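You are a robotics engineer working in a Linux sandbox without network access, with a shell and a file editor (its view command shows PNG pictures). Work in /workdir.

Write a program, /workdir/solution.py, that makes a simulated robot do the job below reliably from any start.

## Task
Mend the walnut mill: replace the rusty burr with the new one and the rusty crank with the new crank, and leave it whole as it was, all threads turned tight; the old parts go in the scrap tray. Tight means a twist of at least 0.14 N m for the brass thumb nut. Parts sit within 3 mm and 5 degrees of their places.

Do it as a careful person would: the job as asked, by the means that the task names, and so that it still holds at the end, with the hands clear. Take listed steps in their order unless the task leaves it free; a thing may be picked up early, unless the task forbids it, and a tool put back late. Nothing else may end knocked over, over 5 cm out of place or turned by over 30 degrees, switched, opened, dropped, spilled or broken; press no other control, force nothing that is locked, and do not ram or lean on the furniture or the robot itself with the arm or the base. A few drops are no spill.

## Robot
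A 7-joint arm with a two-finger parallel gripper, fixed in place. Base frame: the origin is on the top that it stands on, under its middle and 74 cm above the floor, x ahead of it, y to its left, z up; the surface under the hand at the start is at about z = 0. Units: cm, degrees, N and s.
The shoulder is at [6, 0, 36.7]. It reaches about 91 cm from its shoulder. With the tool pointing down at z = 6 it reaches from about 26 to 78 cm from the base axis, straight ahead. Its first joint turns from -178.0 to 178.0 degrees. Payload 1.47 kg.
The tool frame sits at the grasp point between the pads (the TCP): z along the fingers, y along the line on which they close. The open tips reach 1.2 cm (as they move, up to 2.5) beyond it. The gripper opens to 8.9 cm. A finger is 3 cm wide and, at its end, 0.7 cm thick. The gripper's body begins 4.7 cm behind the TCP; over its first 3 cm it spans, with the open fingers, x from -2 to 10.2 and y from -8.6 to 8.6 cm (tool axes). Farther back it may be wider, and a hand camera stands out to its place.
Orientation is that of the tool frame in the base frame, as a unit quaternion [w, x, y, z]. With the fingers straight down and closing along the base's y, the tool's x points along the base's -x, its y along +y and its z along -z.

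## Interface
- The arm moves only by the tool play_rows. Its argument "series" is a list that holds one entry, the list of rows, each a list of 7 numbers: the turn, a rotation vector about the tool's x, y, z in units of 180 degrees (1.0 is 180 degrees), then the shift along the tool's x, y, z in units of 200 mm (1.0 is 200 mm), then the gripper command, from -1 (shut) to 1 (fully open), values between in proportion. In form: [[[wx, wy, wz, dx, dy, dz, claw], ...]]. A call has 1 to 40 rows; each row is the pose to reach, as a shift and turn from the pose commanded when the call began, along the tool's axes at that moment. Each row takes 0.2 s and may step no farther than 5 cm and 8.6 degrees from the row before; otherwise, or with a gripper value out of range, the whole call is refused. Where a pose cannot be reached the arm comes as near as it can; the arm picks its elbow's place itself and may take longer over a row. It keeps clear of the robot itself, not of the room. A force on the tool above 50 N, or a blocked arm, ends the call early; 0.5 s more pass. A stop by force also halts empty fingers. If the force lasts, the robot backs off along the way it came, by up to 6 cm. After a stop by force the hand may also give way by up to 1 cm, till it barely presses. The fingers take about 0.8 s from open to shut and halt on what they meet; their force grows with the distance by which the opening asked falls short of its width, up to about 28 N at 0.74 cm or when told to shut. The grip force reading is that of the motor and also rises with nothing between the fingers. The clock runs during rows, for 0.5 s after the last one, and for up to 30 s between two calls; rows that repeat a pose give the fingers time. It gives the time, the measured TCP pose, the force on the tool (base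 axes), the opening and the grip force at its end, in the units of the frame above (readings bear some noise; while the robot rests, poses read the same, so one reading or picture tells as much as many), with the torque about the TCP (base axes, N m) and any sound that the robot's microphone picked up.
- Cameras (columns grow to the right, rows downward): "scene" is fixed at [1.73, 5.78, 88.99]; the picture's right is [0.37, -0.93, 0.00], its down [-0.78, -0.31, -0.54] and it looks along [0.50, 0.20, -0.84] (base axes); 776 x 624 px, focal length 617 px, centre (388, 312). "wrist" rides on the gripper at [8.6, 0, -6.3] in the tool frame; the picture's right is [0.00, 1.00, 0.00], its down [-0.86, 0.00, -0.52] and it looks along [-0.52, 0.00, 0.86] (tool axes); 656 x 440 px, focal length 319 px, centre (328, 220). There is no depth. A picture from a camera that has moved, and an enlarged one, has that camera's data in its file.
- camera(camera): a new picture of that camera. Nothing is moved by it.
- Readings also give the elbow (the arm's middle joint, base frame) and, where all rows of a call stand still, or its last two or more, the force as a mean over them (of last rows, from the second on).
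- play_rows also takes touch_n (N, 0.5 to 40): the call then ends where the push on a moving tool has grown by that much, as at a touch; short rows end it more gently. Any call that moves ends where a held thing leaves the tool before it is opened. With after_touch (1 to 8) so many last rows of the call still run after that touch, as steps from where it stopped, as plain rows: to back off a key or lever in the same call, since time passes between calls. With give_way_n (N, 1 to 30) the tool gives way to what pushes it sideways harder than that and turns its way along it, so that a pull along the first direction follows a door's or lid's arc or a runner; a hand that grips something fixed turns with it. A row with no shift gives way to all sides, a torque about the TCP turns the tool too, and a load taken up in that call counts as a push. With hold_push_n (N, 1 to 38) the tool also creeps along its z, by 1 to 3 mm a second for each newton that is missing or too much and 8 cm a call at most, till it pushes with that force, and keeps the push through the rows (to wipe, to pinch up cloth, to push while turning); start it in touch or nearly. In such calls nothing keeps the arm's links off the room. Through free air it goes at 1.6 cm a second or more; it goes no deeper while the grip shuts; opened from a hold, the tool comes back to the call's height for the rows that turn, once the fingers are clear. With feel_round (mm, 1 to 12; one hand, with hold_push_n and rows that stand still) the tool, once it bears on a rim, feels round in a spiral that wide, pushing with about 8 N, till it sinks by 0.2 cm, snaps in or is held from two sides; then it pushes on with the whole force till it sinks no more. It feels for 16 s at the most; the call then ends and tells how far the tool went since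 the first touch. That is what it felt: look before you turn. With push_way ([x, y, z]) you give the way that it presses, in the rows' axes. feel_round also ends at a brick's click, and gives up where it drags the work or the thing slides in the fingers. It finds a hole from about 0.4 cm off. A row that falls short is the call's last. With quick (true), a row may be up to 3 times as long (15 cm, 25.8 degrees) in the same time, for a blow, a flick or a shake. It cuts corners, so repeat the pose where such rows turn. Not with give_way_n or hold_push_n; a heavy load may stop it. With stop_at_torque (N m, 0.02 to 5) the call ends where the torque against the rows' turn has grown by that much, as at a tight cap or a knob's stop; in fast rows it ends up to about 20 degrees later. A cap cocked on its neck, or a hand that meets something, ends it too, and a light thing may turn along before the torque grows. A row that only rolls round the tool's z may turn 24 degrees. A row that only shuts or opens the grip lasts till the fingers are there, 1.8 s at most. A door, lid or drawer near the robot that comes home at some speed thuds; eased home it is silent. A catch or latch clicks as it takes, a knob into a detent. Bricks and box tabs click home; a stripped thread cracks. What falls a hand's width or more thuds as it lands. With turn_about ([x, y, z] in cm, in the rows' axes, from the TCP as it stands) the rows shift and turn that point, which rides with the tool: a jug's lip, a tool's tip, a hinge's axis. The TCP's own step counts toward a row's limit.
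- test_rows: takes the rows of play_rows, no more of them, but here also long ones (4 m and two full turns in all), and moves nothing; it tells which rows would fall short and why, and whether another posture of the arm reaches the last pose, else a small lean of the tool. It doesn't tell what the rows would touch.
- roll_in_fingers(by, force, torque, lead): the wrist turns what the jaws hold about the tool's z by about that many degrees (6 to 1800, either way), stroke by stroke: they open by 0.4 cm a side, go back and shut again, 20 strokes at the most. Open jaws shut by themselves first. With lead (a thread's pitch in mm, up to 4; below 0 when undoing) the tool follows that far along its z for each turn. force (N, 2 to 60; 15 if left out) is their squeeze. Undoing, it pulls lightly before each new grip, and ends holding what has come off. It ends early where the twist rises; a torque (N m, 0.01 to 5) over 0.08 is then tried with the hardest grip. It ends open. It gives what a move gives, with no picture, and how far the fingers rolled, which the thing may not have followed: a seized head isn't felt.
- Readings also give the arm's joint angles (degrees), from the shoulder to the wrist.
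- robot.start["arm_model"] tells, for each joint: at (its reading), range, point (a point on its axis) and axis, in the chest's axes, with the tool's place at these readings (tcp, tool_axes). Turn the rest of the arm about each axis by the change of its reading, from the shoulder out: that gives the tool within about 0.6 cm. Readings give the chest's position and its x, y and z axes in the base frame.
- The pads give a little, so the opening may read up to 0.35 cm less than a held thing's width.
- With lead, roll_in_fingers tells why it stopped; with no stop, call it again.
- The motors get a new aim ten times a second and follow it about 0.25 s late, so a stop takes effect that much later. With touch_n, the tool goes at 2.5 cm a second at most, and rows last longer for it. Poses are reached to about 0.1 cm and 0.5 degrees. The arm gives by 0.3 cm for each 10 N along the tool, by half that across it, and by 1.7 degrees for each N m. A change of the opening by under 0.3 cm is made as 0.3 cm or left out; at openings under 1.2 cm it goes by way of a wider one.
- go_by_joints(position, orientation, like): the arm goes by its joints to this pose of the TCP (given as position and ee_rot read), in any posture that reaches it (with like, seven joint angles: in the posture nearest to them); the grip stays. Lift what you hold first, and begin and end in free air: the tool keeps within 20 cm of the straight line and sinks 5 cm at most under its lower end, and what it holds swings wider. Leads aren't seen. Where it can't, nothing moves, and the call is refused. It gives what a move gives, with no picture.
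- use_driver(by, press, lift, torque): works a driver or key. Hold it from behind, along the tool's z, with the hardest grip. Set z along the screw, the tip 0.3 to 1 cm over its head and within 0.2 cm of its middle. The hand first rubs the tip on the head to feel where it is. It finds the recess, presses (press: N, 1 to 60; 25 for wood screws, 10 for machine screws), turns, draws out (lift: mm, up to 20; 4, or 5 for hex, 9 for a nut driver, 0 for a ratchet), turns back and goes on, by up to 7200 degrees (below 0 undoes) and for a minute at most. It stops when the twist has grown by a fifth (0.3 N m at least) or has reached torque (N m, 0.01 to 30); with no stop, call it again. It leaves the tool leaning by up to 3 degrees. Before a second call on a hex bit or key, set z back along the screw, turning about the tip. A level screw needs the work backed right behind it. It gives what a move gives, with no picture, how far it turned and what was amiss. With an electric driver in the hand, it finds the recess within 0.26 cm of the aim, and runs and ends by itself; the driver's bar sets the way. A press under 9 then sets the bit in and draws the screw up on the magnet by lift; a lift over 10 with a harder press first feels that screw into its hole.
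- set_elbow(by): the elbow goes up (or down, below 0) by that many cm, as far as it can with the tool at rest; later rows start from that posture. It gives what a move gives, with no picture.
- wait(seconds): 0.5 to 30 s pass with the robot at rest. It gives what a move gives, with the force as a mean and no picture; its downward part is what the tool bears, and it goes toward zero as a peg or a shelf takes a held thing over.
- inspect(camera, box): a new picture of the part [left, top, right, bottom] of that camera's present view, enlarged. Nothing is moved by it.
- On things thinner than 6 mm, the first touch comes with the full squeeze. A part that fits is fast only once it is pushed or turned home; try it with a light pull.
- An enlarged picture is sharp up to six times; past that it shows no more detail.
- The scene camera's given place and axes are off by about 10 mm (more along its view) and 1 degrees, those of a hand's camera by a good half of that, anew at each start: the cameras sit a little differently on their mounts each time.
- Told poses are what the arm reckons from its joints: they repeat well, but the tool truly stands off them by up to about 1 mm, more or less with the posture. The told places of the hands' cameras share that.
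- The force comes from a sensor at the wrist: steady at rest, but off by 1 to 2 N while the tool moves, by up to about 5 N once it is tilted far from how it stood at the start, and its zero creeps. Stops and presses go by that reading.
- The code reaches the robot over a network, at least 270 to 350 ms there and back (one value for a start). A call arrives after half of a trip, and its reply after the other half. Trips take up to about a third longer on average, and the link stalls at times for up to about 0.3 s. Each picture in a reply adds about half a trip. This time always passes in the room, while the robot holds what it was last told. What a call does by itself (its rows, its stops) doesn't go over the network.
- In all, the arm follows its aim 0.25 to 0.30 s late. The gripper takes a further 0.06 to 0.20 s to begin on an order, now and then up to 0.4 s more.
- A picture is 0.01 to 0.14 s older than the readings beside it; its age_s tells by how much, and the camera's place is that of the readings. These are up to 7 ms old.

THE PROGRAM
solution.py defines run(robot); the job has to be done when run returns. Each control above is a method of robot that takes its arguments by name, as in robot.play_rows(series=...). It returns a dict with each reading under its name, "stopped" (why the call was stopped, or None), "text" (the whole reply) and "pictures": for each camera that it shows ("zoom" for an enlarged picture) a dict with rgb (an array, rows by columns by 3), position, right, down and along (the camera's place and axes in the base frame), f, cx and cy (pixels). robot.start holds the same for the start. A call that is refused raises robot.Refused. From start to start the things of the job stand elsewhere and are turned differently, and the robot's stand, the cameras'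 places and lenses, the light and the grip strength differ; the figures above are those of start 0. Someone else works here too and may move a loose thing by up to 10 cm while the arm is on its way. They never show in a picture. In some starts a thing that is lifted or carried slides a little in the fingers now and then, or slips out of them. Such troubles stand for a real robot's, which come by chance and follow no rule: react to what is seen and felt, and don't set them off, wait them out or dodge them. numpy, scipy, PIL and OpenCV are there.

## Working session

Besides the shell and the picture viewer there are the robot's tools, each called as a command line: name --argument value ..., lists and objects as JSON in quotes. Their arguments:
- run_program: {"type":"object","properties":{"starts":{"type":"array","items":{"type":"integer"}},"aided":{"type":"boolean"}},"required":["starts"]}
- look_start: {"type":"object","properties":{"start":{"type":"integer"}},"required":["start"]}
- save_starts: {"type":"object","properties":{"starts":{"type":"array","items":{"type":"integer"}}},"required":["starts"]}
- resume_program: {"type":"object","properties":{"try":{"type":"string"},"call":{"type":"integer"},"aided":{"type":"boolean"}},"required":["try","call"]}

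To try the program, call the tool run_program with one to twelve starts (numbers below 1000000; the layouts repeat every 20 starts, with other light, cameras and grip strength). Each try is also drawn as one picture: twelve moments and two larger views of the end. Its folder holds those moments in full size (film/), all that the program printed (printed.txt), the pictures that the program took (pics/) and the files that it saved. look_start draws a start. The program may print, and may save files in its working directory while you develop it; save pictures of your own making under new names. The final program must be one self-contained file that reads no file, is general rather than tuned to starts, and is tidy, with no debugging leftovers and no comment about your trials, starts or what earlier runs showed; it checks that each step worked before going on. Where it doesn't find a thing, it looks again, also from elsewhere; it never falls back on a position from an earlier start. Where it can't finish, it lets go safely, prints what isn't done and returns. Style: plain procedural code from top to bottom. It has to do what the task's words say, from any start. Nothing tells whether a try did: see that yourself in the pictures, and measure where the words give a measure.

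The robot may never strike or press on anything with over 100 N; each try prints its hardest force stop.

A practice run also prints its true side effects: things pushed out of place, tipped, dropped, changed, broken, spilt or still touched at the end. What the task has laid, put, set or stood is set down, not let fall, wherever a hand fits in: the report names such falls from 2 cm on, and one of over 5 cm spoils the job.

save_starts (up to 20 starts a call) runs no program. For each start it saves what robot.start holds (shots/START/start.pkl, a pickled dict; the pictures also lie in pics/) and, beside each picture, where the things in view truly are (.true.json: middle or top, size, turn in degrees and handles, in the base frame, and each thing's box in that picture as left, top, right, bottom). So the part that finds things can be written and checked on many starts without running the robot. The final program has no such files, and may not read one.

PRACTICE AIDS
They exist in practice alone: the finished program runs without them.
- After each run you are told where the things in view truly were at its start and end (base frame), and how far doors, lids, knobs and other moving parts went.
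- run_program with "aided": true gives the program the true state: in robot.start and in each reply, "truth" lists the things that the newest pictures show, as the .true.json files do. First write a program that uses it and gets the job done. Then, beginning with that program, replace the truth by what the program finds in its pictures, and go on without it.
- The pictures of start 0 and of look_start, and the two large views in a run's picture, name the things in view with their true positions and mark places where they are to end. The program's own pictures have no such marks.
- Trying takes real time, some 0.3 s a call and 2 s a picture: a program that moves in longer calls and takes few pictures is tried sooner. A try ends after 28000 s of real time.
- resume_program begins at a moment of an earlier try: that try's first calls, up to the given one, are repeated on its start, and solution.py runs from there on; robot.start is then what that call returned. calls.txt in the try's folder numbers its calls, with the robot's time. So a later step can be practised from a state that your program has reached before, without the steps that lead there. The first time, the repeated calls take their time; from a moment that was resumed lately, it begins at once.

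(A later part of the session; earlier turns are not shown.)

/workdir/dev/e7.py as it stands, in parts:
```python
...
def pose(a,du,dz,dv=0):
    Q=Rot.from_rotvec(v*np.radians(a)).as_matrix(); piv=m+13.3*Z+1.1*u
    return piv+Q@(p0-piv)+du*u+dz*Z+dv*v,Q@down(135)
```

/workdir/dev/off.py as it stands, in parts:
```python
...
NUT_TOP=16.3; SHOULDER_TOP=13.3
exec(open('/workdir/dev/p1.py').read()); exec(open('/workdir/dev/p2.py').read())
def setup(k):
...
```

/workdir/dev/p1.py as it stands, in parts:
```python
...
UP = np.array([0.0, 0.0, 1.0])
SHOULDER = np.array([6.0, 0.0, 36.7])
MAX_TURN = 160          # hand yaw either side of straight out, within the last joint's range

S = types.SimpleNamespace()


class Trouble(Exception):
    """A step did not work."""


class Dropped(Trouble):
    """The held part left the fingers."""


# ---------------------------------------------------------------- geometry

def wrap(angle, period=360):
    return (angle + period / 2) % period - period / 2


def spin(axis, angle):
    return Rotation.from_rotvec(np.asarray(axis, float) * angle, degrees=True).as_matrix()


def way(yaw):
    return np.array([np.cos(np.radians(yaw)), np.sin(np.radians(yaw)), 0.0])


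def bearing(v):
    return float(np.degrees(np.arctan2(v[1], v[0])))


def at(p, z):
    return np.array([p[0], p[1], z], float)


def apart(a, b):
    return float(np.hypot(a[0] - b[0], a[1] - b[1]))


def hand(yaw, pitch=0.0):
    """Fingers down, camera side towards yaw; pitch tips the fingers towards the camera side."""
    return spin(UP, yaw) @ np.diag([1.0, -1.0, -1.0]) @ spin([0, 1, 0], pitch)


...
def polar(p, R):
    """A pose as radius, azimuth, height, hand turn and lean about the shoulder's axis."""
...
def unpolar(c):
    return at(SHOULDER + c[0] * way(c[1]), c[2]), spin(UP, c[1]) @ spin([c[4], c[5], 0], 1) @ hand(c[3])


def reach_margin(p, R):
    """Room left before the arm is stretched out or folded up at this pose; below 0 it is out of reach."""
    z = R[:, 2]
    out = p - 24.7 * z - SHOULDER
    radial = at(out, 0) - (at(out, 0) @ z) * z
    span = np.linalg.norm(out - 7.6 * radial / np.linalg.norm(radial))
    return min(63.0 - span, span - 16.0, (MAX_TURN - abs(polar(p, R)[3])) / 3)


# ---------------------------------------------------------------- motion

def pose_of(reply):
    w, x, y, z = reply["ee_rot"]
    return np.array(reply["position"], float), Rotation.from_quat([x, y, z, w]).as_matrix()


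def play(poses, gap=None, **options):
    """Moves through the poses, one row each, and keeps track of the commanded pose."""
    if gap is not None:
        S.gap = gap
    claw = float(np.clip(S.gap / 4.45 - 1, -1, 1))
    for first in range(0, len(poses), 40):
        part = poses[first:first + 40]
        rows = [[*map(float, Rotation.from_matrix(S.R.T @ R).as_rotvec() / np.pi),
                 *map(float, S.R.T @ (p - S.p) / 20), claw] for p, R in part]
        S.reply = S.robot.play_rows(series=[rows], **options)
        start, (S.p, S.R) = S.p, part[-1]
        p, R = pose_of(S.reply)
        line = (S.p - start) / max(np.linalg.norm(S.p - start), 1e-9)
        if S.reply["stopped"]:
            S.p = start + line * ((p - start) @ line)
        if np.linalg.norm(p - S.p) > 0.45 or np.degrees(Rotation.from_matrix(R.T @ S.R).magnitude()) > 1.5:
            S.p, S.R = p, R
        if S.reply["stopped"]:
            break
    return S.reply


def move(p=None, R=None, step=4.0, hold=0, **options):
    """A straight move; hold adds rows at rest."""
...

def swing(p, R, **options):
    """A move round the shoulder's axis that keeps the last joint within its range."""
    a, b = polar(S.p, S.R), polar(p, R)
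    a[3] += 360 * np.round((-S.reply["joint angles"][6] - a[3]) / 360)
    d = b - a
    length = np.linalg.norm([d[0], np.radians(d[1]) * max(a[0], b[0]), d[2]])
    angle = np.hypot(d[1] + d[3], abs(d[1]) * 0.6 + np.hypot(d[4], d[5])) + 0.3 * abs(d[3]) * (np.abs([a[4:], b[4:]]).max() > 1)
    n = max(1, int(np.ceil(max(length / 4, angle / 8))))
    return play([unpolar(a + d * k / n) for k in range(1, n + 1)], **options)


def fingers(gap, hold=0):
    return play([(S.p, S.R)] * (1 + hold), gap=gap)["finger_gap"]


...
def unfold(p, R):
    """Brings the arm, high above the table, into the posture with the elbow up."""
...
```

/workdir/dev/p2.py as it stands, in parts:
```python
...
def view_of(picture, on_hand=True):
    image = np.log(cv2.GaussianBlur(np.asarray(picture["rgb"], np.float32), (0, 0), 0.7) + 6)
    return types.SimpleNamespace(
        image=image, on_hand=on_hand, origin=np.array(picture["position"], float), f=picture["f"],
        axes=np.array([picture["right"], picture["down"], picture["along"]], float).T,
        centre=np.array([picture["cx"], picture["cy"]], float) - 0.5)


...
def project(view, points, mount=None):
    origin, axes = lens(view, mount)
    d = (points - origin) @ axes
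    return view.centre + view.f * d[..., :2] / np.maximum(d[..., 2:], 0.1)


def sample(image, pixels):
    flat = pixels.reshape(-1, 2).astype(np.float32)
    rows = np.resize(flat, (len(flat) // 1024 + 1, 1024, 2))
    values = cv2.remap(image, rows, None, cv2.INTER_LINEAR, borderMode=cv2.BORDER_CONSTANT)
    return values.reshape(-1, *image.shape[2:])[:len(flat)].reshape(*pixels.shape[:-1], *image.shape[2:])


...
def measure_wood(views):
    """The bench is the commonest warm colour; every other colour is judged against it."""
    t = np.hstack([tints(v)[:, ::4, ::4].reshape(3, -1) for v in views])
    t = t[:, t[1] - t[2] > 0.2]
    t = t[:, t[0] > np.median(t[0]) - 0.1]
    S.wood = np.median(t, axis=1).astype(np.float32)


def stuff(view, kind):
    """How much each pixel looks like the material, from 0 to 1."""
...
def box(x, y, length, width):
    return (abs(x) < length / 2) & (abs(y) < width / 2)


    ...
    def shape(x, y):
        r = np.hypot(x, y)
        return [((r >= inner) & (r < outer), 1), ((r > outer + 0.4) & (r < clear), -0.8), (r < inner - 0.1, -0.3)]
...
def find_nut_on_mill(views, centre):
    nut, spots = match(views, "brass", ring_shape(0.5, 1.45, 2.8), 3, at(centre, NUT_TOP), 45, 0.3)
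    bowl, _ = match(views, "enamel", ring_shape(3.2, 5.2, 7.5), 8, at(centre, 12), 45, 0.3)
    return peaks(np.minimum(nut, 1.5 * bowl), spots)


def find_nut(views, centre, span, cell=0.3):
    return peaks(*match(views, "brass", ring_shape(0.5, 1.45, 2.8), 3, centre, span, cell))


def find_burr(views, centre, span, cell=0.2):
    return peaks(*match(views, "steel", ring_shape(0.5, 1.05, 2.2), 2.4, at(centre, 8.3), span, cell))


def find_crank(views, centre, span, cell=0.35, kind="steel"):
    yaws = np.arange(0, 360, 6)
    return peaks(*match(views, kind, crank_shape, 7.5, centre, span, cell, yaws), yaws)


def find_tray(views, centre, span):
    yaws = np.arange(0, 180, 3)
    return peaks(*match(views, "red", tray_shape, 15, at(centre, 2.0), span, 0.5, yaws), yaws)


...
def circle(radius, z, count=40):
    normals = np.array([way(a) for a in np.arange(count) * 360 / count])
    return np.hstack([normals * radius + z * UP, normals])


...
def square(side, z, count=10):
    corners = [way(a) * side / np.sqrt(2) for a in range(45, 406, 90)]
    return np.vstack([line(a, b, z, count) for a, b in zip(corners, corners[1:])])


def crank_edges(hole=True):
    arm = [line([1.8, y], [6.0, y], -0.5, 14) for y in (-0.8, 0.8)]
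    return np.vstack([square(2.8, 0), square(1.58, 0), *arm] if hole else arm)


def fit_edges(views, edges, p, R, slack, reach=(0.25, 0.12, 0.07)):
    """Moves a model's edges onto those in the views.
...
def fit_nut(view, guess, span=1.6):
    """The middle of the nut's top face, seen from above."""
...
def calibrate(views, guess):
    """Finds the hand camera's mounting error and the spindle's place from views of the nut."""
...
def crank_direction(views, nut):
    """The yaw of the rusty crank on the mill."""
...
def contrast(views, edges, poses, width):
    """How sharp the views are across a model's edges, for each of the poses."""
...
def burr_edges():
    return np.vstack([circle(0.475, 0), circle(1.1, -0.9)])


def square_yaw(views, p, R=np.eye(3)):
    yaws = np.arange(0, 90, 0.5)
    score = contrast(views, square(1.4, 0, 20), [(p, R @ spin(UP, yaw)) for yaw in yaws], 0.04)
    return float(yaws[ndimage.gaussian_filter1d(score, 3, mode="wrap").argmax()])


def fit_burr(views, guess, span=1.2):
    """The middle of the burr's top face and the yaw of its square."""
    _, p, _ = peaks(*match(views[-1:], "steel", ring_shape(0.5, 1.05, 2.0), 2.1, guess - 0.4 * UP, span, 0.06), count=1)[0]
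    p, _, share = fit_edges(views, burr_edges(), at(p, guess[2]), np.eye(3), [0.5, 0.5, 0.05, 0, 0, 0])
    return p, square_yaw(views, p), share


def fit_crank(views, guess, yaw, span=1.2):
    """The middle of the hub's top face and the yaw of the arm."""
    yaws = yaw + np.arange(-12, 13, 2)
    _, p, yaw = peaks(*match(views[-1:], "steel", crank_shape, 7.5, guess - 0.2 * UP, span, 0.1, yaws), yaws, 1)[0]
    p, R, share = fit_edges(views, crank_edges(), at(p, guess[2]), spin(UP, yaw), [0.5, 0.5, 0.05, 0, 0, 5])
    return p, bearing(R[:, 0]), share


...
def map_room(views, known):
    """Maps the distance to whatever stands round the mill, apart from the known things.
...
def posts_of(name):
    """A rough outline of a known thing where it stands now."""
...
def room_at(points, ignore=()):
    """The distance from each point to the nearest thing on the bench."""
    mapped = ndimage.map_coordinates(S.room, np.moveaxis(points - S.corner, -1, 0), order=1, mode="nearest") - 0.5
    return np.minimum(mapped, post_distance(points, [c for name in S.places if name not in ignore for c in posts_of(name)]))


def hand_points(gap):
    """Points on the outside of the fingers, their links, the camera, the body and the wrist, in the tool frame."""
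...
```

```bash
cd /workdir && python3 - <<'EOF'
s=open('dev/p1.py').read()
s=s.replace('''MAX_TURN = 160          # hand yaw either side of straight out, within the last joint's range
''','''MAX_TURN = 160          # hand yaw either side of straight out, within the last joint's range

# Heights on the mill, which stands on the bench at z = 0.
SHOULDER_TOP = 13.3     # the burr's shoulder, on which the crank rests
BURR_TOP = 14.2
SPINDLE_TOP = 15.2
NUT_TOP = 16.3
PITCH = 0.125           # of the spindle's thread
KNOB = 8.4              # from the crank's hub to its knob
SAG = 9.5               # how far a crank without its nut hangs down

# A part's place is the middle of its top face; for a crank, that of its hub.
HEIGHT = {"nut": 1.9, "burr": 8.7, "crank": 1.1}
''')
a=s.index('def reach_margin'); b=s.index('# ---------------------------------------------------------------- motion')
s=s[:a]+'''def reach_margin(p, R):
    """Room left before the arm is stretched out or folded up at this pose; below 0 it is out of reach."""
    z = R[:, 2]
    out = p - 24.7 * z - SHOULDER
    radial = at(out, 0) - (at(out, 0) @ z) * z
    span = np.linalg.norm(out - 7.6 * radial / np.linalg.norm(radial))
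    return min(64.3 - span, np.hypot(*out[:2]) - 19.5, apart(p, SHOULDER) - 14, (MAX_TURN - abs(polar(p, R)[3])) / 3)


'''+s[b:]
s=s.replace('''        if S.reply["stopped"]:
            break
    return S.reply
''','''        if S.held and S.reply["finger_gap"] < S.held.width - 0.6:
            raise Dropped(f"the {S.held.name} slipped out of the fingers")
        if S.reply["stopped"]:
            break
    return S.reply
''')
a=s.index('def swing'); b=s.index('def fingers')
s=s[:a]+'''def arc(start, end):
    """Poses along a way round the shoulder's axis that keeps the last joint within its range."""
    a, b = polar(*start), polar(*end)
    a[3] += 360 * np.round((-S.reply["joint angles"][6] - a[3]) / 360)
    d = b - a
    length = np.linalg.norm([d[0], np.radians(d[1]) * max(a[0], b[0]), d[2]])
    angle = np.hypot(d[1] + d[3], abs(d[1]) * 0.6 + np.hypot(d[4], d[5])) + 0.3 * abs(d[3]) * (np.abs([a[4:], b[4:]]).max() > 1)
    n = max(1, int(np.ceil(max(length / 4, angle / 8))))
    return [unpolar(a + d * k / n) for k in range(1, n + 1)]


def swing(p, R):
    return play(arc((S.p, S.R), (p, R)))


'''+s[b:]
open('dev/p1.py','w').write(s)
EOF
cat > dev/p3.py <<'EOF'


# ---------------------------------------------------------------- looking and travelling

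def snap(camera="wrist"):
    return view_of(S.robot.camera(camera=camera)["pictures"][camera], camera == "wrist")


def zoom(point, radius):
    """An enlarged picture from the hand camera of what lies within radius of a point."""
    p, R = pose_of(S.reply)
    eye = types.SimpleNamespace(**{**vars(S.eye), "origin": p + R @ S.eye.origin, "axes": R @ S.eye.axes})
    size = np.array(eye.image.shape[1::-1])
    half = size * np.clip(eye.f * radius / np.linalg.norm(point - eye.origin) / size[1], 1 / 12, 0.5) * 1.15
    middle = np.clip(project(eye, point), np.minimum(half, size / 2), np.maximum(size - half, size / 2))
    corners = np.clip([middle - half, middle + half], 0, size).round().astype(int)
    return view_of(S.robot.inspect(camera="wrist", box=corners.ravel().tolist())["pictures"]["zoom"])


def kind_of(name):
    return name.split()[-1]


def held_points():
    """Points on the outside of the held part, in the tool frame."""
    if not S.held:
        return np.zeros((0, 3))
    rings = {"nut": [(0, 1.5, -1.9)], "burr": [(0, 2.2, -8.7), (0, 1.6, -4.5)],
             "crank": [(0, 1.9, -1.1), (4.2, 0.9, -1.1), (KNOB, 1.2, -1.1)]}[kind_of(S.held.name)]
    local = np.vstack([circle(radius, z, 8)[:, :3] + [x, 0, 0] for x, radius, z in rings])
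    return S.held.offset + local @ S.held.turn.T


def ease(p, R, gap, ignore=()):
    """The least of the hand's distance from other things and the arm's reach to spare."""
    margin = reach_margin(p, R)
    return margin if margin < 0 else min(1 + margin, room_at(p + hand_points(gap) @ R.T, ignore).min())


def go(p, R):
    """Takes the hand up, across and down to a pose, as low as leaves room for it and what it holds."""
    body = np.vstack([hand_points(max(S.gap, S.reply["finger_gap"])), held_points()])
    low = held_points() @ S.R.T
    floor = 2.5 - low[:, 2].min(initial=-2.5)
    options = [(a, b) for a in [S.p[2], *np.arange(S.p[2] + 4, 48, 4)] for b in [p[2], *np.arange(p[2] + 4, 48, 4)]
               if min(a, b) >= min(floor, p[2], 30) or apart(p, S.p) < 1]
    best = None
    for a, b in sorted(options, key=lambda o: sum(o) + 0.1 * abs(o[0] - o[1])):
        poses = [(at(S.p, a), S.R)] + arc((at(S.p, a), S.R), (at(p, b), R))
        room = min(2.5 + 2 * reach_margin(*pose) for pose in poses[1:])
        if best is None or room > best[0]:
            room = min(room, room_at(np.array([q + body @ Q.T for q, Q in poses[::2] + poses[-1:]])).min())
        if best is None or room > best[0]:
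            best = room, a, poses[1:]
        if room >= 2.5:
            break
    _, a, poses = best
    rise = [(at(S.p, z), S.R) for z in np.arange(S.p[2] + 2, a + 0.1, 2)]
    top = poses[-1][0][2]
    sink = [(at(p, z), R) for z in np.arange(top - 2, p[2] - 0.1, -2)]
    play(rise + rise[-1:] + poses + poses[-1:] * bool(sink) + sink)
    if S.reply["stopped"] or np.linalg.norm(pose_of(S.reply)[0] - p) > 1:
        raise Trouble("the arm did not get where it was sent")


def survey(centre, azimuth):
    """Pictures from six places high above the bench."""
    views = []
    for out, across, pitch in [(-8, 0, 22), (-8, 16, 22), (12, 16, 34), (12, 0, 34), (12, -16, 34), (-8, -16, 22)]:
        swing(centre + out * way(azimuth) + across * way(azimuth + 90), hand(azimuth, pitch))
        views.append(snap())
    return views


def on_bench(found, least):
    """Those finds that are good enough and lie on open bench."""
    return [f for f in found if f[0] > least and room_at(at(f[1], 1.5)[None], ignore=list(S.places))[0] > 0]


def search(name, views, centre, span):
    """Where a loose part might be in the views, best first."""
    centre = at(centre, HEIGHT[kind_of(name)])
    if name == "nut":
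        return on_bench(find_nut(views, centre, span), 0.4)
    if name == "new burr":
        return [f for f in on_bench(find_burr(views, centre, span), 0.45) if apart(f[1], S.mill) > 7]
    return on_bench(find_crank(views, centre - 0.3 * UP, span), 0.35)


def look_closely(name):
    """Measures a loose part where it is believed to be; tells whether it is there."""
    p, yaw = S.places[name]
    if name == "nut":
        found, share = fit_nut(zoom(p, 3.2), p)
    elif name == "new burr":
        found, yaw, share = fit_burr([zoom(p, 2.6)], p)
    else:
        found, yaw, share = fit_crank([zoom(p + 2.5 * way(yaw), 5.5)], p, yaw)
    note("look", name, found, yaw, share)
    if share > 0.7:
        S.places[name] = at(found, p[2]), yaw
    return share > 0.7


def find_again(name):
    """Looks for a part that is not where it was, first from here and then from above."""
    p = S.places[name][0]
    found = search(name, [snap()], p, 16)
    if not found:
        go(S.lookout, hand(S.azimuth, 31))
        found = search(name, survey(S.lookout, S.azimuth), S.mill, 50)
    if not found:
        raise Trouble(f"the {name} is nowhere to be seen")
    S.places[name] = at(found[0][1], p[2]), found[0][2]


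# ---------------------------------------------------------------- handling parts

def grip_pose(name, grip, place=None):
    """The hand's pose for a grip, given as the spot on the part, the hand's yaw on it and its pitch."""
    p, yaw = place or S.places[name]
    spot, turn, pitch = grip
    along, depth, back = {"nut": (0, 1.0, 2.0), "shaft": (0, 1.7, 1.7), "hub sides": (0, 0.35, 1.95),
                          "hub ends": (0, 0, 2.03), "knob": (KNOB, -1.9, 1.3)}[spot]
    R = hand(turn + (yaw if "crank" in name else 0), pitch)
    return p + along * way(yaw) - depth * UP - back * R[:, 2], R


OPENING = {"nut": 4.2, "shaft": 3.6, "hub sides": 4.0, "hub ends": 3.6, "knob": 3.8}
WIDTH = {"nut": 2.9, "shaft": 2.15, "hub sides": 2.8, "hub ends": 2.8, "knob": 2.35}


def grip_worth(name, grip, ignore=()):
    p, R = grip_pose(name, grip)
    room = ease(p, R, OPENING[grip[0]], (name, *ignore))
    return min(room, 2.5) - 0.02 * abs(grip[2]) - 0.002 * abs(polar(p, R)[3])


def all_round(spot, pitches):
    return [(spot, turn, pitch) for turn in range(0, 360, 15) for pitch in pitches]


def touch(z, force=3, step=0.15):
    """Goes down slowly, at most to z; tells whether something stopped it."""
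    return bool(move(at(S.p, z), step=step, touch_n=force)["stopped"])


def take_hold(name, spot, p, Q):
    """Shuts the fingers on a part whose pose is known."""
    gap = fingers(0, hold=2)
    if abs(gap - WIDTH[spot]) > 0.3:
        fingers(OPENING[spot])
        return False
    q, R = pose_of(S.reply)
    offset = R.T @ (p - q)
    pinched = R.T @ (p + Q[:, 0] * KNOB * (spot == "knob") - q)
    S.held = types.SimpleNamespace(name=name, spot=spot, width=gap, offset=offset - [0, pinched[1], 0], turn=R.T @ Q)
    S.places.pop(name, None)
    return True


def let_go():
    held, S.held = S.held, None
    fingers(OPENING[held.spot], hold=1)


def held_pose():
    p, R = pose_of(S.reply)
    return p + R @ S.held.offset, R @ S.held.turn


def carrying(p, Q):
    """The hand's pose that gives the held part this pose."""
    R = Q @ S.held.turn.T
    return p - R @ S.held.offset, R


def see_held():
    """Measures how the part sits in the fingers; tells whether it could be made out."""
    kind = kind_of(S.held.name)
    edges = {"nut": np.vstack([circle(0.43, 0), circle(1.47, 0)]), "burr": burr_edges(), "crank": crank_edges()}[kind]
    p, Q = held_pose()
    q, R = pose_of(S.reply)
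    view = zoom(p + 1.2 * Q[:, 0] * (kind == "crank"), 3.2 if kind == "crank" else 2.2)
    slides = [(p + x * R[:, 0] + z * R[:, 2], spin(R[:, 1], tilt) @ Q)
              for x in np.arange(-0.5, 0.51, 0.1) for z in np.arange(-0.5, 0.81, 0.1) for tilt in (0, -5, 5)]
    start = slides[contrast([view], edges, slides, 0.08).argmax()]
    closing = (Q.T @ R[:, 1]) ** 2
    found, F, share = fit_edges([view], edges, *start, [*(0.5 - 0.45 * closing), *(0.7 + 7 * closing)], (0.12, 0.07, 0.05))
    note("held", S.held.name, R.T @ (found - p), Rotation.from_matrix(R.T @ F @ Q.T @ R).as_rotvec(degrees=True), share)
    if share > 0.5:
        S.held.offset, S.held.turn = R.T @ (found - q), R.T @ F
    return share > 0.5


def pick_up(name, grips):
    """Picks a loose part off the bench with the best of the grips; False where none of them fits."""
    for _ in range(5):
        grip = max(grips, key=lambda g: grip_worth(name, g))
        note("grip", name, grip, grip_worth(name, grip))
        if grip_worth(name, grip) < 0.3:
            return False
        S.gap = OPENING[grip[0]]
        planned, R = grip_pose(name, grip)
        go(planned + 13 * UP, R)
        if not look_closely(name):
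            find_again(name)
            continue
        p, R = grip_pose(name, grip)
        move(p + 3.5 * UP, R, step=2.5)
        if not look_closely(name) or apart(grip_pose(name, grip)[0], p) > 0.5:
            move(S.p + 10 * UP)
            continue
        p, R = grip_pose(name, grip)
        move(p + 3.0 * UP, R)
        if grip[0] == "hub ends":
            down = touch(p[2] - 0.5, force=2, step=0.12) and abs(S.p[2] - p[2]) < 0.35
            move(at(p, S.reply["position"][2] + 0.08))
        else:
            down = not touch(p[2], force=4, step=0.3)
        top, yaw = S.places[name]
        if down and take_hold(name, grip[0], top, spin(UP, yaw if "crank" in name else bearing(R[:, 0]))):
            S.held.square = yaw - bearing(R[:, 0])
            see_held()
            move(S.p + 2 * UP, step=0.5)
            return True
        move(S.p + 10 * UP, step=2)
    raise Trouble(f"could not take hold of the {name}")


def set_down(top, yaw):
    """Lowers the held part until it rests with its top face here, and lets go."""
    name = S.held.name
    p, R = carrying(top, spin(UP, yaw))
    if apart(p, S.p) > 0.5 or S.p[2] < p[2] + 2:
        go(p + 4 * UP, R)
    move(p + 1.8 * UP, R, step=2)
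    if not touch(p[2] - 1.0):
        raise Trouble(f"the {name} met nothing to rest on")
    move(at(S.p, S.reply["position"][2] + 0.05))
    S.places[name] = at(held_pose()[0], top[2]), yaw
    let_go()
    move(S.p + 5 * UP, step=1.5)


def free_spot(grips, height):
    """A place and yaw on the open bench near the mill, to put the held part and to take it again from."""
    name, options = S.held.name, []
    for radius, angle, yaw in itertools.product((14, 18, 23), range(0, 360, 20), range(0, 360, 30)):
        top = at(S.mill + radius * way(angle), height)
        p, R = carrying(top, spin(UP, yaw))
        if reach_margin(p, R) > 1.5 and 24 < apart(top, SHOULDER) < 62 and not in_tray(top, -3):
            room = room_at(p + held_points() @ R.T).min()
            options.append((min(room, 7) / 2 - 0.03 * apart(p, S.p) - 0.002 * abs(polar(p, R)[3]), top, yaw))
    best = None
    for score, top, yaw in sorted(options, key=lambda o: -o[0])[:80]:
        again = max([ease(*grip_pose(name, g, (top, yaw)), OPENING[g[0]]) for g in grips], default=3)
        room = min(ease(*carrying(top, spin(UP, yaw)), OPENING[S.held.spot]), again, 3)
        if room > 1 and (best is None or score + room > best[0]):
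            best = score + room, top, yaw
    if best is None:
        raise Trouble(f"no free spot for the {name}")
    return best[1:]


def in_tray(p, margin):
    middle, yaw = S.places["tray"]
    x, y, _ = (p - middle) @ spin(UP, yaw)
    return abs(x) < 9.2 - margin and abs(y) < 6.7 - margin


def tray_spots(name):
    """Places and yaws for a part inside the tray, clear of its walls and of what it holds."""
    middle, tray_yaw = S.places["tray"]
    for x, y in itertools.product(np.arange(-6, 6.1, 1.5), np.arange(-3.6, 3.7, 1.2)):
        top = at(middle + spin(UP, tray_yaw) @ [x, y, 0], 0.4 + HEIGHT[kind_of(name)])
        for yaw in tray_yaw + np.arange(0, 360, 15):
            if "crank" not in name:
                room = room_at(at(top, 1)[None], [name])[0] - 2.2
                if room > 1:
                    yield top, yaw, min(room, 2.5)
            elif in_tray(top, 3.0) and in_tray(top + KNOB * way(yaw), 2.6):
                aside = abs(np.cross(way(yaw), middle - top)[2])
                yield top, yaw, min(aside, 3.3) * 0.7


def best_in_tray(name, offset, turn, spot):
    """The easiest of the tray's spots for a part held this way."""
    options = []
    for top, yaw, score in tray_spots(name):
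        R = spin(UP, yaw) @ turn.T
        p = top - R @ offset
        options.append((score + min(reach_margin(p, R), 2.5) - 0.002 * abs(polar(p, R)[3]), top, yaw, p, R))
    options = sorted(options, key=lambda o: -o[0])[:25]
    return max([(score + 2 * min(ease(p, R, OPENING[spot], [name]) - 1, 0.5), top, yaw)
                for score, top, yaw, p, R in options], key=lambda o: o[0], default=(-99, None, None))


def check_tray():
    """Looks whether the tray still stands where it did, and follows it if not."""
    middle, yaw = S.places["tray"]
    view = snap()
    x, y = np.meshgrid(*[np.arange(-25, 25, 0.5)] * 2)
    pixels = project(view, at(middle, 2) + np.stack([x, y, 0 * x], -1) @ spin(UP, yaw).T)
    red, wood = sample(stuff(view, "red"), pixels), sample(stuff(view, "wood"), pixels)
    misplaced = red[~box(x, y, 22, 17)].sum() + wood[box(x, y, 16.5, 11.5)].sum()
    note("tray", misplaced / 4, red.sum() / 4)
    if misplaced < 30 and red.sum() > 150:
        return True
    go(S.lookout, hand(S.azimuth, 31))
    score, middle, yaw = find_tray(survey(S.lookout, S.azimuth), middle, 25)[0]
    if score < 0.5:
        raise Trouble("the scrap tray is nowhere to be seen")
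    S.places["tray"] = middle, yaw
    return False


def scrap():
    """Sets the held part down in the tray."""
    for _ in range(3):
        _, top, yaw = best_in_tray(S.held.name, S.held.offset, S.held.turn, S.held.spot)
        if top is None:
            break
        p, R = carrying(top, spin(UP, yaw))
        go(at(p, max(p[2] + 5, 14)), R)
        if check_tray():
            return set_down(top, yaw)
    raise Trouble(f"found no room in the tray for the {S.held.name}")


def take_off_mill(name, grips, Q):
    """Takes a part off the spindle with a grip that also reaches into the tray."""
    top, _ = S.places[name]

    def worth(grip):
        p, R = grip_pose(name, grip)
        here = grip_worth(name, grip, ["mill"])
        frame = Q if "crank" in name else spin(UP, grip[1])
        return -99 if here < 0.3 else here + best_in_tray(name, R.T @ (top - p), R.T @ frame, grip[0])[0]

    grip = max(grips, key=worth)
    note("grip", name, grip, worth(grip))
    p, R = grip_pose(name, grip)
    S.gap = OPENING[grip[0]]
    go(at(p, 21), R)
    move(p + 2.5 * UP, step=2)
    if touch(p[2], force=4, step=0.3) or not take_hold(name, grip[0], top, Q if "crank" in name else spin(UP, grip[1])):
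        raise Trouble(f"could not take hold of the {name}")
    clear = p[2] + SPINDLE_TOP + 1.5 - (top[2] - HEIGHT[kind_of(name)])
    move(at(S.p, p[2] + 1.5), step=0.3)
    move(at(S.p, clear), step=1.0)


def lower_onto(bottom, yaw, rim, seat, offsets):
    """Lowers the held part over the spindle until its underside is down from the rim on its seat."""
    height = HEIGHT[kind_of(S.held.name)]
    for offset in offsets:
        see_held()
        p, R = carrying(at(bottom + offset, rim + height), spin(UP, yaw))
        move(p + 0.35 * UP, R, step=0.5, hold=1)
        stopped = touch(p[2] - 0.7, step=0.1)
        if not stopped and rim - seat > 2:
            stopped = touch(p[2] - (rim - seat) + 0.8, force=5, step=0.4)
        if not stopped:
            touch(p[2] - (rim - seat) - 0.6, step=0.12)
        under = held_pose()[0][2] - height
        note("lowered", offset, under - seat, held_pose()[0] - bottom)
        if under < seat + 0.3:
            return
        move(at(S.p, max(S.p[2], p[2]) + 0.5), step=0.5)
    raise Trouble(f"the {S.held.name} does not go down onto its seat")


def round_about(step, rings):
    """No offset at first, and then ever wider rings of them."""
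    return [np.zeros(3)] * 2 + [step * ring * way(360 * k / (6 * ring)) for ring in range(1, rings + 1) for k in range(6 * ring)]


# ---------------------------------------------------------------- the nut

def stroke(angle, per_row=24, **options):
    """Turns the hand about the spindle, following the thread while it holds the nut."""
    n = int(np.ceil(abs(angle) / per_row))
    rise = PITCH * angle / 360 * (S.gap == 0)
    return play([(at(S.mill, S.p[2] + rise * k / n), spin(UP, angle * k / n) @ S.R) for k in range(1, n + 1)], **options)


def on_thread():
    """Pulls lightly at the nut and tells whether the thread holds it."""
    z = S.p[2]
    before = move(hold=2)["mean force"][2]
    after = move(at(S.p, z + 0.35), step=0.12, hold=3)["mean force"][2]
    note("pull", before, after)
    if after - before < -1.5 or after < S.weightless - 2.5:
        move(at(S.p, z))
        return True
    return False


def remove_nut():
    S.gap = OPENING["nut"]
    go(at(S.mill, 21), hand(bearing(S.mill - SHOULDER) - 145))
    move(at(S.mill, NUT_TOP + 3.2))
    if touch(NUT_TOP + 1.0, force=4, step=0.3):
        raise Trouble("the fingers do not get round the nut")
    S.weightless = move(hold=3)["mean force"][2]
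    for count in range(14):
        if not take_hold("nut", "nut", at(S.mill, S.p[2] - 1.0), spin(UP, bearing(S.R[:, 0]))):
            raise Trouble("could not take hold of the nut")
        stroke(290)
        if count >= 3 and not on_thread():
            move(S.p + 2 * UP, step=0.5)
            S.places["rusty crank"] = at(S.mill, SHOULDER_TOP + 1.1), S.yaw
            return set_down(*free_spot([], HEIGHT["nut"]))
        let_go()
        stroke(-290)
    raise Trouble("the nut does not come off")


def twist():
    """The twist that the hand puts on the nut, at rest."""
    return move(hold=2)["moment"][2] - S.untwisted


def fit_the_nut():
    if not pick_up("nut", all_round("nut", [0])):
        raise Trouble("the nut lies where the hand cannot get at it")
    outward = bearing(S.mill - SHOULDER)
    go(*carrying(at(S.mill, SPINDLE_TOP + 1.9 + 2), spin(UP, outward + 145)))
    S.weightless = move(hold=3)["mean force"][2]
    S.untwisted = S.reply["moment"][2]
    see_held()
    p, R = carrying(at(S.mill, SPINDLE_TOP + 1.9), spin(UP, outward + 145))
    move(p + 0.6 * UP, R, step=0.5, hold=1)
    touch(p[2] - 0.7, step=0.1)
    note("nut touches", held_pose()[0] - at(S.mill, SPINDLE_TOP + 1.9), S.reply["force"])
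    move(at(S.p, S.reply["position"][2] - 0.08))
    stroke(-290, 12)
    if not on_thread():
        raise Trouble("the nut does not take the thread")
    for _ in range(14):
        top = held_pose()[0]
        let_go()
        back = outward + 145 - bearing(S.R[:, 0])
        move(at(S.mill, top[2] + 1.0), hand(bearing(S.R[:, 0])))
        stroke(back % 360 if back % 360 < 330 else wrap(back))
        take_hold("nut", "nut", top, spin(UP, outward + 145))
        stroke(-290, 12, stop_at_torque=0.16)
        note("stroke", S.reply["stopped"], twist(), S.reply["force"], S.reply["position"])
        if twist() > 0.18:
            let_go()
            move(S.p + 5 * UP, step=1.5)
            return
    raise Trouble("the nut does not get tight")


# ---------------------------------------------------------------- the steps

def look_round():
    """Finds the mill, the tray and the new parts, and maps the free room."""
    scene = view_of(S.robot.start["pictures"]["scene"], on_hand=False)
    aim = scene.origin + scene.axes[:, 2] * (12 - scene.origin[2]) / scene.axes[2, 2]
    S.azimuth = bearing(aim - SHOULDER)
    S.lookout = at(SHOULDER + np.clip(apart(aim, SHOULDER), 36, 44) * way(S.azimuth), 45)
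    unfold(S.lookout, hand(S.azimuth, 31))
    views = survey(S.lookout, S.azimuth)
    measure_wood(views)
    score, guess, _ = find_nut_on_mill(views, S.lookout)[0]
    if score < 0.3:
        raise Trouble("the mill is nowhere to be seen")
    outward, close = bearing(guess - SHOULDER), []
    swing(at(guess, 38), hand(outward))
    for z, turn, aside in [(32, 0, 0), (32, 0, 10), (32, 0, -10), (32, 120, 0), (22, 120, 0), (22, 0, 0), (22, -120, 0), (32, -120, 0)]:
        swing(at(guess, z) + aside * way(outward + 90), hand(outward + turn))
        close.append(zoom(guess, 3.0 if z < 25 else 4.2))
        if z > 25 and not aside:
            views.append(snap())
    S.mill = calibrate(close, guess)
    if S.mill is None:
        raise Trouble("the nut on the mill cannot be made out")
    S.yaw, _ = crank_direction(views[6:] + close, S.mill)
    _, middle, yaw = find_tray(views, S.mill, 50)[0]
    S.places = {"mill": (S.mill, S.yaw), "tray": (middle, yaw)}
    known = [(*S.mill[:2], 9, 1)] + [(*(middle + a * way(yaw))[:2], 9, 1) for a in (-4, 0, 4)]
    map_room(views, known)
    for name in ("new burr", "new crank"):
        _, p, yaw = search(name, views, S.mill, 50)[0]
        S.places[name] = at(p, HEIGHT[kind_of(name)]), yaw
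    map_room(views, known + posts_of("new crank"))
    S.places["rusty crank"] = at(S.mill, SHOULDER_TOP + 1.1), S.yaw
    note("survey", S.mount, S.places)


def remove_crank():
    go(at(S.mill, 27), hand(S.yaw + 180 * (abs(wrap(S.yaw - bearing(S.mill - SHOULDER))) > 90)))
    yaw, share = crank_direction([zoom(at(S.mill + 3 * way(S.yaw), 14), 6)], S.mill - 0.5 * UP)
    note("old crank", yaw, share)
    S.places["rusty crank"] = at(S.mill + 0.1 * way(yaw), 14.55), yaw
    grips = [("hub sides", turn, pitch) for turn in (0, 180) for pitch in (0, 10, -10, 20, -20, 30)]
    take_off_mill("rusty crank", grips, spin(UP, yaw) @ spin([0, 1, 0], SAG))
    scrap()


def remove_burr():
    S.places["rusty burr"] = at(S.mill, BURR_TOP), 0
    outward = bearing(S.mill - SHOULDER)
    take_off_mill("rusty burr", [("shaft", outward, pitch) for pitch in (0, 12, -12, 24, -20)], None)
    scrap()


def fit_the_burr():
    if not pick_up("new burr", all_round("shaft", [0, 10, -10, 20, -20])):
        raise Trouble("the new burr stands where the hand cannot get at it")
    seated = at(S.mill, BURR_TOP)
    yaws = S.yaw + 2 - S.held.square + np.arange(0, 360, 90)
    yaw = min(yaws, key=lambda y: abs(polar(*carrying(seated, spin(UP, y)))[3]))
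    go(*carrying(at(S.mill, SPINDLE_TOP + 8.7 + 1.5), spin(UP, yaw)))
    lower_onto(S.mill, yaw, SPINDLE_TOP, BURR_TOP - 8.7, round_about(0.25, 2))
    move(at(S.p, S.reply["position"][2] + 0.05))
    let_go()
    move(at(S.p, 20), step=1.5)
    views = []
    for turn in (-90, 90):
        go(at(S.mill, 20), hand(S.yaw + turn))
        views.append(zoom(seated, 2.2))
    edges = np.vstack([circle(1.1, -0.9), square(1.4, 0)])
    p, R, share = fit_edges(views, edges, seated, spin(UP, square_yaw(views, seated)), [0.2, 0.2, 0.3, 0, 0, 3], (0.15, 0.08, 0.05))
    S.square = p, S.yaw + wrap(bearing(R[:, 0]) - S.yaw, 90)
    note("burr seated", p - seated, S.square[1] - S.yaw, share)


def fit_the_crank():
    ends = [("hub ends", turn, 0) for turn in (90, -90)]
    if not pick_up("new crank", ends):
        if not pick_up("new crank", all_round("knob", [0, 10, -10, 20, -20])):
            raise Trouble("the new crank lies where the hand cannot get at it")
        set_down(*free_spot(ends, HEIGHT["crank"]))
        pick_up("new crank", ends)
    middle, yaw = S.square
    go(*carrying(at(middle, SPINDLE_TOP + 1.1 + 1.5), spin(UP, yaw)))
    lower_onto(middle, yaw, BURR_TOP, SHOULDER_TOP, round_about(0.1, 2))
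    hub = at(held_pose()[0], SHOULDER_TOP + 1.1)
    pivot = at(hub + 1.1 * way(yaw), SHOULDER_TOP)
    offset, turn = S.held.offset, S.held.turn

    def hanging(tilt, out, up):
        Q = spin(UP, yaw) @ spin([0, 1, 0], tilt)
        R = Q @ turn.T
        return pivot + Q @ [out - 1.1, 0, 1.1] + up * UP - R @ offset, R

    play([hanging(0, 0, 0), hanging(4, 0, 0)] + [hanging(SAG, -0.2, 0)] * 4)
    let_go()
    move(*hanging(SAG, 0, -0.25), step=0.1, hold=1)
    move(*hanging(SAG, 0.4, -0.25), step=0.1, hold=3)
    move(*hanging(SAG, 0.4, 0.4), step=0.05, hold=3)
    move(S.p + 4 * UP, step=0.5)
    Q = spin(UP, yaw) @ spin([0, 1, 0], SAG)
    p, R, share = fit_edges([zoom(hub + 2.5 * way(yaw), 5)], crank_edges(), hub + 0.2 * UP, Q, [0.3, 0.3, 0.3, 3, 5, 5])
    note("crank hangs", p - hub, Rotation.from_matrix(R).as_euler("ZYX", degrees=True), share)
    S.places["new crank"] = hub, yaw


def check_whole():
    go(at(S.mill, 26), hand(bearing(S.mill - SHOULDER)))
    hub = at(S.mill, SHOULDER_TOP + 1.1)
    view = zoom(hub + 3 * way(S.yaw), 6)
    yaws = S.yaw + np.arange(-20, 20.1, 1)
    yaw = yaws[contrast([view], crank_edges(hole=False), [(hub, spin(UP, y)) for y in yaws], 0.08).argmax()]
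    note("end yaw", yaw - S.yaw)
    move(S.p + 10 * UP)


def run(robot):
    S.robot, S.reply, S.held, S.gap, S.mount = robot, robot.start, None, 8.9, np.zeros(6)
    S.p, S.R = pose_of(robot.start)
    S.eye = view_of(robot.start["pictures"]["wrist"])
    S.eye.origin, S.eye.axes = S.R.T @ (S.eye.origin - S.p), S.R.T @ S.eye.axes
    for step in (look_round, remove_nut, remove_crank, remove_burr, fit_the_burr, fit_the_crank, fit_the_nut, check_whole):
        note("STEP", step.__name__)
        try:
            step()
        except Trouble as trouble:
            print("Not done:", step.__name__, trouble)
            snap()
            snap("scene")
            return
EOF
cat > dev/dbg2.py <<'EOF'


import pickle, copy, sys, traceback
np.set_printoptions(precision=2,suppress=True,linewidth=250)
LOG=[]; TXT=open('log.txt','w'); NCALL=[0]; TRUTH={}
def fmt(a): return '%.2f'%a if isinstance(a,(float,np.floating)) else str(a)
def note(*a):
    print('%d t%.0f'%(NCALL[0],S.reply.get('time_s',0)),*[fmt(x) for x in a],file=TXT,flush=True)
    if a[0]=='STEP': save()
def save():
    pickle.dump(LOG,open('log.pkl','wb'))
class Proxy:
    def __init__(s,r): s.r=r; s.start=r.start; s.Refused=r.Refused
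    def __getattr__(s,n):
        def call(**k):
            out=getattr(s.r,n)(**k); NCALL[0]+=1
            who=[f.name for f in traceback.extract_stack()[-6:-1]]
            if n in('camera','inspect'):
                pic=list(out['pictures'].values())[0]; p,R=pose_of(S.reply)
                LOG.append(dict(name=who[-2],who=who,call=NCALL[0],pic={k:v for k,v in pic.items() if k!='rgb'},png=cv2.imencode('.png',np.asarray(pic['rgb']))[1],truth=out.get('truth'),p=p,R=R,gap=S.reply['finger_gap'],mount=S.mount.copy(),held=copy.deepcopy(vars(S.held)) if S.held else None,wood=getattr(S,'wood',None),places=copy.deepcopy(getattr(S,'places',None))))
                for t in out.get('truth') or []:
                    o=TRUTH.get(t['name']); key=lambda t:(t.get('centre') or t.get('top'),t['yaw'],t.get('tilt'))
                    if o and key(o)!=key(t): print('      T',NCALL[0],t['name'],*key(t),file=TXT,flush=True)
                    TRUTH[t['name']]=t
            else:
                p,R=pose_of(out) if 'position' in out else (0,np.eye(3))
                print(NCALL[0],n,'/'.join(who[-4:-1]),'t',out.get('time_s'),p,Rotation.from_matrix(R@np.diag([1,-1,-1])).as_euler('ZYX',degrees=True).round(1),'F',out.get('force'),'M',out.get('moment'),'gap',out.get('finger_gap'),np.round(out.get('joint angles',[])).astype(int).tolist(),out['stopped'] or '',file=MOV,flush=True)
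                if out['stopped'] and not any(w in out['stopped'] for w in('touch','torque')): note('STOPPED',out['stopped'])
            return out
        return call
MOV=open('moves.txt','w')
_run=run
def run(robot):
    try: _run(Proxy(robot))
    finally: save()
EOF
cat > dev/mk.sh <<'EOF'
cd /workdir && cat dev/p1.py dev/p2.py dev/p3.py dev/dbg2.py $1 > solution.py && python3 -c "import ast;ast.parse(open('solution.py').read())"
EOF
sh dev/mk.sh
```

```text
(no output)
```

run_program --starts '[10,12]' --aided true

```text
start 10: the program ran to its end; ended at 403 s after 213 calls; force stops 0; side effects: wm burr is still touched; picture: runs/045_start10/film.png
truly, at the start (base frame, cm): new burr middle [25.5, 28.1, 4.4], turned 120.0 degrees; enamel hopper middle [40.3, 16.3, 9.8], turned -135.0 degrees; new crank middle [31.1, -1.5, 2.3], turned -172.0 degrees; brass thumb nut middle [40.3, 16.3, 15.3], turned -135.0 degrees; rusty burr middle [40.3, 16.3, 9.9], turned -135.0 degrees; rusty crank middle [37.4, 13.3, 15.5], turned -135.0 degrees; scrap top [58.0, 36.8, 0.4], turned -135.0 degrees; leaflet middle [62.0, -10.8, 13.3], turned -132.0 degrees
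truly, at the end (base frame, cm): new burr middle [40.8, 16.0, 20.2], turned 59.0 degrees; enamel hopper middle [40.3, 16.3, 9.8], turned -135.0 degrees; new crank middle [31.1, -1.5, 2.3], turned -172.0 degrees; brass thumb nut middle [37.3, 33.9, 1.0], turned -82.0 degrees; rusty burr middle [56.4, 31.9, 4.8], turned -130.0 degrees; rusty crank middle [56.7, 38.7, 2.7], turned -150.0 degrees; scrap top [58.0, 36.8, 0.4], turned -135.0 degrees; scrap tray middle [58.0, 36.8, 1.4], turned -135.0 degrees; leaflet middle [62.0, -10.8, 13.3], turned -132.0 degrees
Not done: fit_the_burr the new burr does not go down onto its seat

start 12: the program ran to its end; ended at 282 s after 130 calls; force stops 0; side effects: none; picture: runs/045_start12/film.png
truly, at the start (base frame, cm): new burr middle [40.7, 1.2, 4.4], turned 120.0 degrees; enamel hopper middle [47.4, 16.3, 9.8], turned -135.0 degrees; new crank middle [30.1, 22.9, 2.3], turned -36.0 degrees; brass thumb nut middle [47.4, 16.3, 15.3], turned -135.0 degrees; rusty burr middle [47.4, 16.3, 9.9], turned -135.0 degrees; rusty crank middle [44.5, 13.3, 15.5], turned -135.0 degrees; scrap top [65.1, 36.8, 0.4], turned -135.0 degrees; leaflet middle [70.5, -7.2, 13.3], turned -129.0 degrees
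truly, at the end (base frame, cm): new burr middle [56.7, 7.5, 1.5], turned -42.0 degrees; enamel hopper middle [47.4, 16.4, 9.8], turned -134.0 degrees; new crank middle [30.1, 22.9, 2.3], turned -36.0 degrees; brass thumb nut middle [44.2, 34.0, 1.0], turned -110.0 degrees; leaflet middle [70.5, -7.2, 13.3], turned -129.0 degrees
Not done: fit_the_burr the new burr slipped out of the fingers
```

```bash
cd /workdir; cut -c 1-200 runs/045_start10/log.txt | head -62; echo; cut -c 1-260 runs/045_start12/log.txt | tail -22; tail -6 runs/045_start12/moves.txt | cut -c 1-300
```

```text
0 t0 STEP look_round
35 t48 survey [-0.19  0.01 -0.8   0.25  0.35  0.06] {'mill': (array([40.29, 16.22, 16.3 ]), -134.67513544850445), 'tray': (array([57.79, 36.72,  2.  ]), 45.0), 'new burr': (array([25.49, 28.02,  8.7 ]
35 t48 STEP remove_nut
55 t104 pull -0.77 -8.32
62 t118 pull 0.78 -8.88
69 t134 pull 0.26 -9.51
76 t150 pull -0.58 -10.48
83 t165 pull -0.29 -0.98
87 t174 STOPPED stopped in row 14: the force on the tool changed by as much as was asked; the commanded pose now lies on the row's line, as far along as the tool got
90 t182 STEP remove_crank
      T 92 brass thumb nut [37.3, 33.9, 1.0] -82.0 0
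      T 92 rusty burr [40.3, 16.3, 9.9] -134.0 0
      T 92 rusty crank [37.4, 13.1, 15.1] -132.0 9
92 t184 old crank -133.16 0.75
92 t184 grip rusty crank ('hub sides', 180, 10) 5.45
      T 100 rusty crank [56.6, 38.7, 13.6] -150.0 0
100 t204 tray 0.00 212.36
102 t207 STOPPED stopped in row 16: the force on the tool changed by as much as was asked; the commanded pose now lies on the row's line, as far along as the tool got
105 t215 STEP remove_burr
105 t215 grip rusty burr ('shaft', 25.31396229667239, 0) 7.43
      T 113 rusty burr [56.4, 31.8, 9.8] -130.0 1
      T 113 rusty crank [56.7, 38.7, 2.7] -150.0 0
113 t245 tray 0.32 177.74
115 t247 STOPPED stopped in row 15: the force on the tool changed by as much as was asked; the commanded pose now lies on the row's line, as far along as the tool got
118 t255 STEP fit_the_burr
118 t255 grip new burr ('shaft', 60, 0) 2.49
      T 120 rusty burr [56.4, 31.9, 4.8] -130.0 0
120 t259 look new burr [25.47 27.99  8.69] 29.50 0.95
122 t261 look new burr [25.41 27.9   8.55] 29.00 0.86
      T 126 new burr [25.6, 28.0, 4.4] 120.0 1
126 t267 held new burr [0.   0.08 0.07] [ 0.77  3.49 -0.03] 0.93
      T 129 new burr [40.3, 16.2, 21.2] 48.0 4
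129 t275 held new burr [0.02 0.03 0.02] [ 0.19  0.22 -0.01] 0.94
131 t277 STOPPED stopped in row 8: the force on the tool changed by as much as was asked; the commanded pose now lies on the row's line, as far along as the tool got
131 t279 lowered [0. 0. 0.] 9.56 [-0.01  0.03  7.46]
      T 133 new burr [40.2, 16.3, 20.2] 48.0 4
133 t280 held new burr [-0.01 -0.03  0.03] [-0.74 -0.14  0.03] 0.93
135 t282 STOPPED stopped in row 9: the force on the tool changed by as much as was asked; the commanded pose now lies on the row's line, as far along as the tool got
135 t285 lowered [0. 0. 0.] 9.52 [ 0.03 -0.02  7.42]
      T 137 new burr [40.3, 16.3, 20.2] 48.0 4
137 t286 held new burr [ 0.04  0.   -0.07] [ 0.43 -0.56 -0.02] 0.96
140 t291 STOPPED stopped in row 8: the force on the tool changed by as much as was asked; the commanded pose now lies on the row's line, as far along as the tool got
140 t294 lowered [0.25 0.   0.  ] 6.61 [0.24 0.02 4.51]
      T 142 new burr [40.5, 16.2, 20.1] 49.0 3
142 t296 held new burr [-0.04 -0.02  0.07] [-0.52 -0.51  0.02] 0.96
144 t298 STOPPED stopped in row 9: the force on the tool changed by as much as was asked; the commanded pose now lies on the row's line, as far along as the tool got
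144 t301 lowered [0.13 0.22 0.  ] 9.33 [0.15 0.19 7.23]
      T 146 new burr [40.5, 16.5, 20.2] 50.0 2
146 t302 held new burr [-0.02  0.02 -0.  ] [-0.52  0.67  0.  ] 0.99
148 t304 STOPPED stopped in row 8: the force on the tool changed by as much as was asked; the commanded pose now lies on the row's line, as far along as the tool got
148 t306 lowered [-0.12  0.22  0.  ] 9.51 [-0.09  0.27  7.41]
      T 150 new burr [40.2, 16.6, 20.2] 50.0 3
150 t307 held new burr [ 0.02 -0.02 -0.02] [-0.41 -0.21  0.02] 0.94
152 t309 STOPPED stopped in row 8: the force on the tool changed by as much as was asked; the commanded pose now lies on the row's line, as far along as the tool got
152 t312 lowered [-0.25  0.    0.  ] 9.54 [-0.25  0.02  7.44]
      T 154 new burr [40.0, 16.3, 20.2] 50.0 3
154 t313 held new burr [-0.02 -0.01 -0.  ] [-0.09 -0.28  0.  ] 0.95
157 t318 STOPPED stopped in row 14: the force on the tool changed by as much as was asked; the commanded pose now lies on the row's line, as far along as the tool got
157 t322 lowered [-0.13 -0.22  0.  ] 4.21 [-0.14 -0.13  2.11]
      T 159 new burr [40.3, 16.1, 20.2] 51.0 1
159 t325 held new burr [-0.05  0.01  0.01] [ 1.83  3.35 -0.2 ] 0.95
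161 t327 STOPPED stopped in row 11: the force on the tool changed by as much as was asked; the commanded pose now lies on the row's line, as far along as the tool got

      T 92 rusty crank [44.5, 13.1, 15.1] -132.0 9
92 t185 old crank -132.49 0.86
92 t185 grip rusty crank ('hub sides', 0, 10) 6.01
      T 100 rusty crank [66.0, 34.8, 13.7] 30.0 0
100 t213 tray 0.00 188.98
102 t216 STOPPED stopped in row 13: the force on the tool changed by as much as was asked; the commanded pose now lies on the row's line, as far along as the tool got
105 t224 STEP remove_burr
105 t224 grip rusty burr ('shaft', 21.594650604433657, 12) 7.19
      T 113 rusty burr [66.5, 41.7, 9.8] -126.0 1
      T 113 rusty crank [65.8, 34.7, 2.7] 31.0 0
113 t252 tray 0.00 162.46
115 t254 STOPPED stopped in row 16: the force on the tool changed by as much as was asked; the commanded pose now lies on the row's line, as far along as the tool got
118 t263 STEP fit_the_burr
118 t263 grip new burr ('shaft', 0, 0) 2.50
      T 120 rusty burr [66.4, 41.6, 4.8] -125.0 0
120 t267 look new burr [40.6   1.32  8.73] 28.50 0.96
122 t269 look new burr [40.52  1.32  8.57] 31.00 0.89
126 t276 held new burr [-0.02 -0.05  0.12] [-0.06  1.94 -0.  ] 0.91
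128 t278 STOPPED stopped in row 9: the held thing left the tool; the commanded pose is now the measured one
      T 129 new burr [56.3, 7.7, 1.6] -36.0 99
      T 129 enamel hopper [47.4, 16.4, 9.8] -134.0 0
      T 130 new burr [56.7, 7.5, 1.5] -41.0 98
121 play_rows fit_the_burr/pick_up/move t 269.4 [40.61  1.25 12.15] [0.1 0.  0. ] F [-0.2, -0.1, -0.1] M [0.0, -0.02, 0.0] gap 3.55 [-104, -12, 111, 153, 27, 25, -17] 
123 play_rows fit_the_burr/pick_up/move t 271.0 [40.47  1.26 11.6 ] [0.1 0.  0. ] F [0.1, 0.2, 0.2] M [-0.03, 0.02, 0.0] gap 3.55 [-107, -13, 114, 154, 30, 24, -19] 
124 play_rows pick_up/touch/move t 273.9 [40.52  1.3   8.7 ] [ 0.1 -0.1 -0. ] F [0.0, 0.1, 0.2] M [-0.01, 0.01, 0.01] gap 3.55 [-120, -19, 130, 151, 44, 21, -30] 
125 play_rows pick_up/take_hold/fingers t 275.7 [40.49  1.31  8.7 ] [ 0.1 -0.   0.1] F [0.1, -0.2, 0.2] M [0.01, 0.02, 0.0] gap 2.18 [-120, -19, 130, 152, 44, 21, -30] 
127 play_rows fit_the_burr/pick_up/move t 278.0 [40.49  1.3  10.72] [0.1 0.  0. ] F [0.4, 0.2, -2.7] M [-0.02, 0.06, 0.0] gap 2.18 [-111, -15, 120, 153, 35, 23, -23] 
128 play_rows run/fit_the_burr/go t 280.6 [46.05 11.79 28.51] [11.8  1.3  0.1] F [0.2, 0.3, 0.0] M [-0.02, 0.03, 0.0] gap 0.0 [-59, -20, 70, 130, 22, 60, -12] stopped in row 9: the held thing left the tool; the commanded pose is now the measured one
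```

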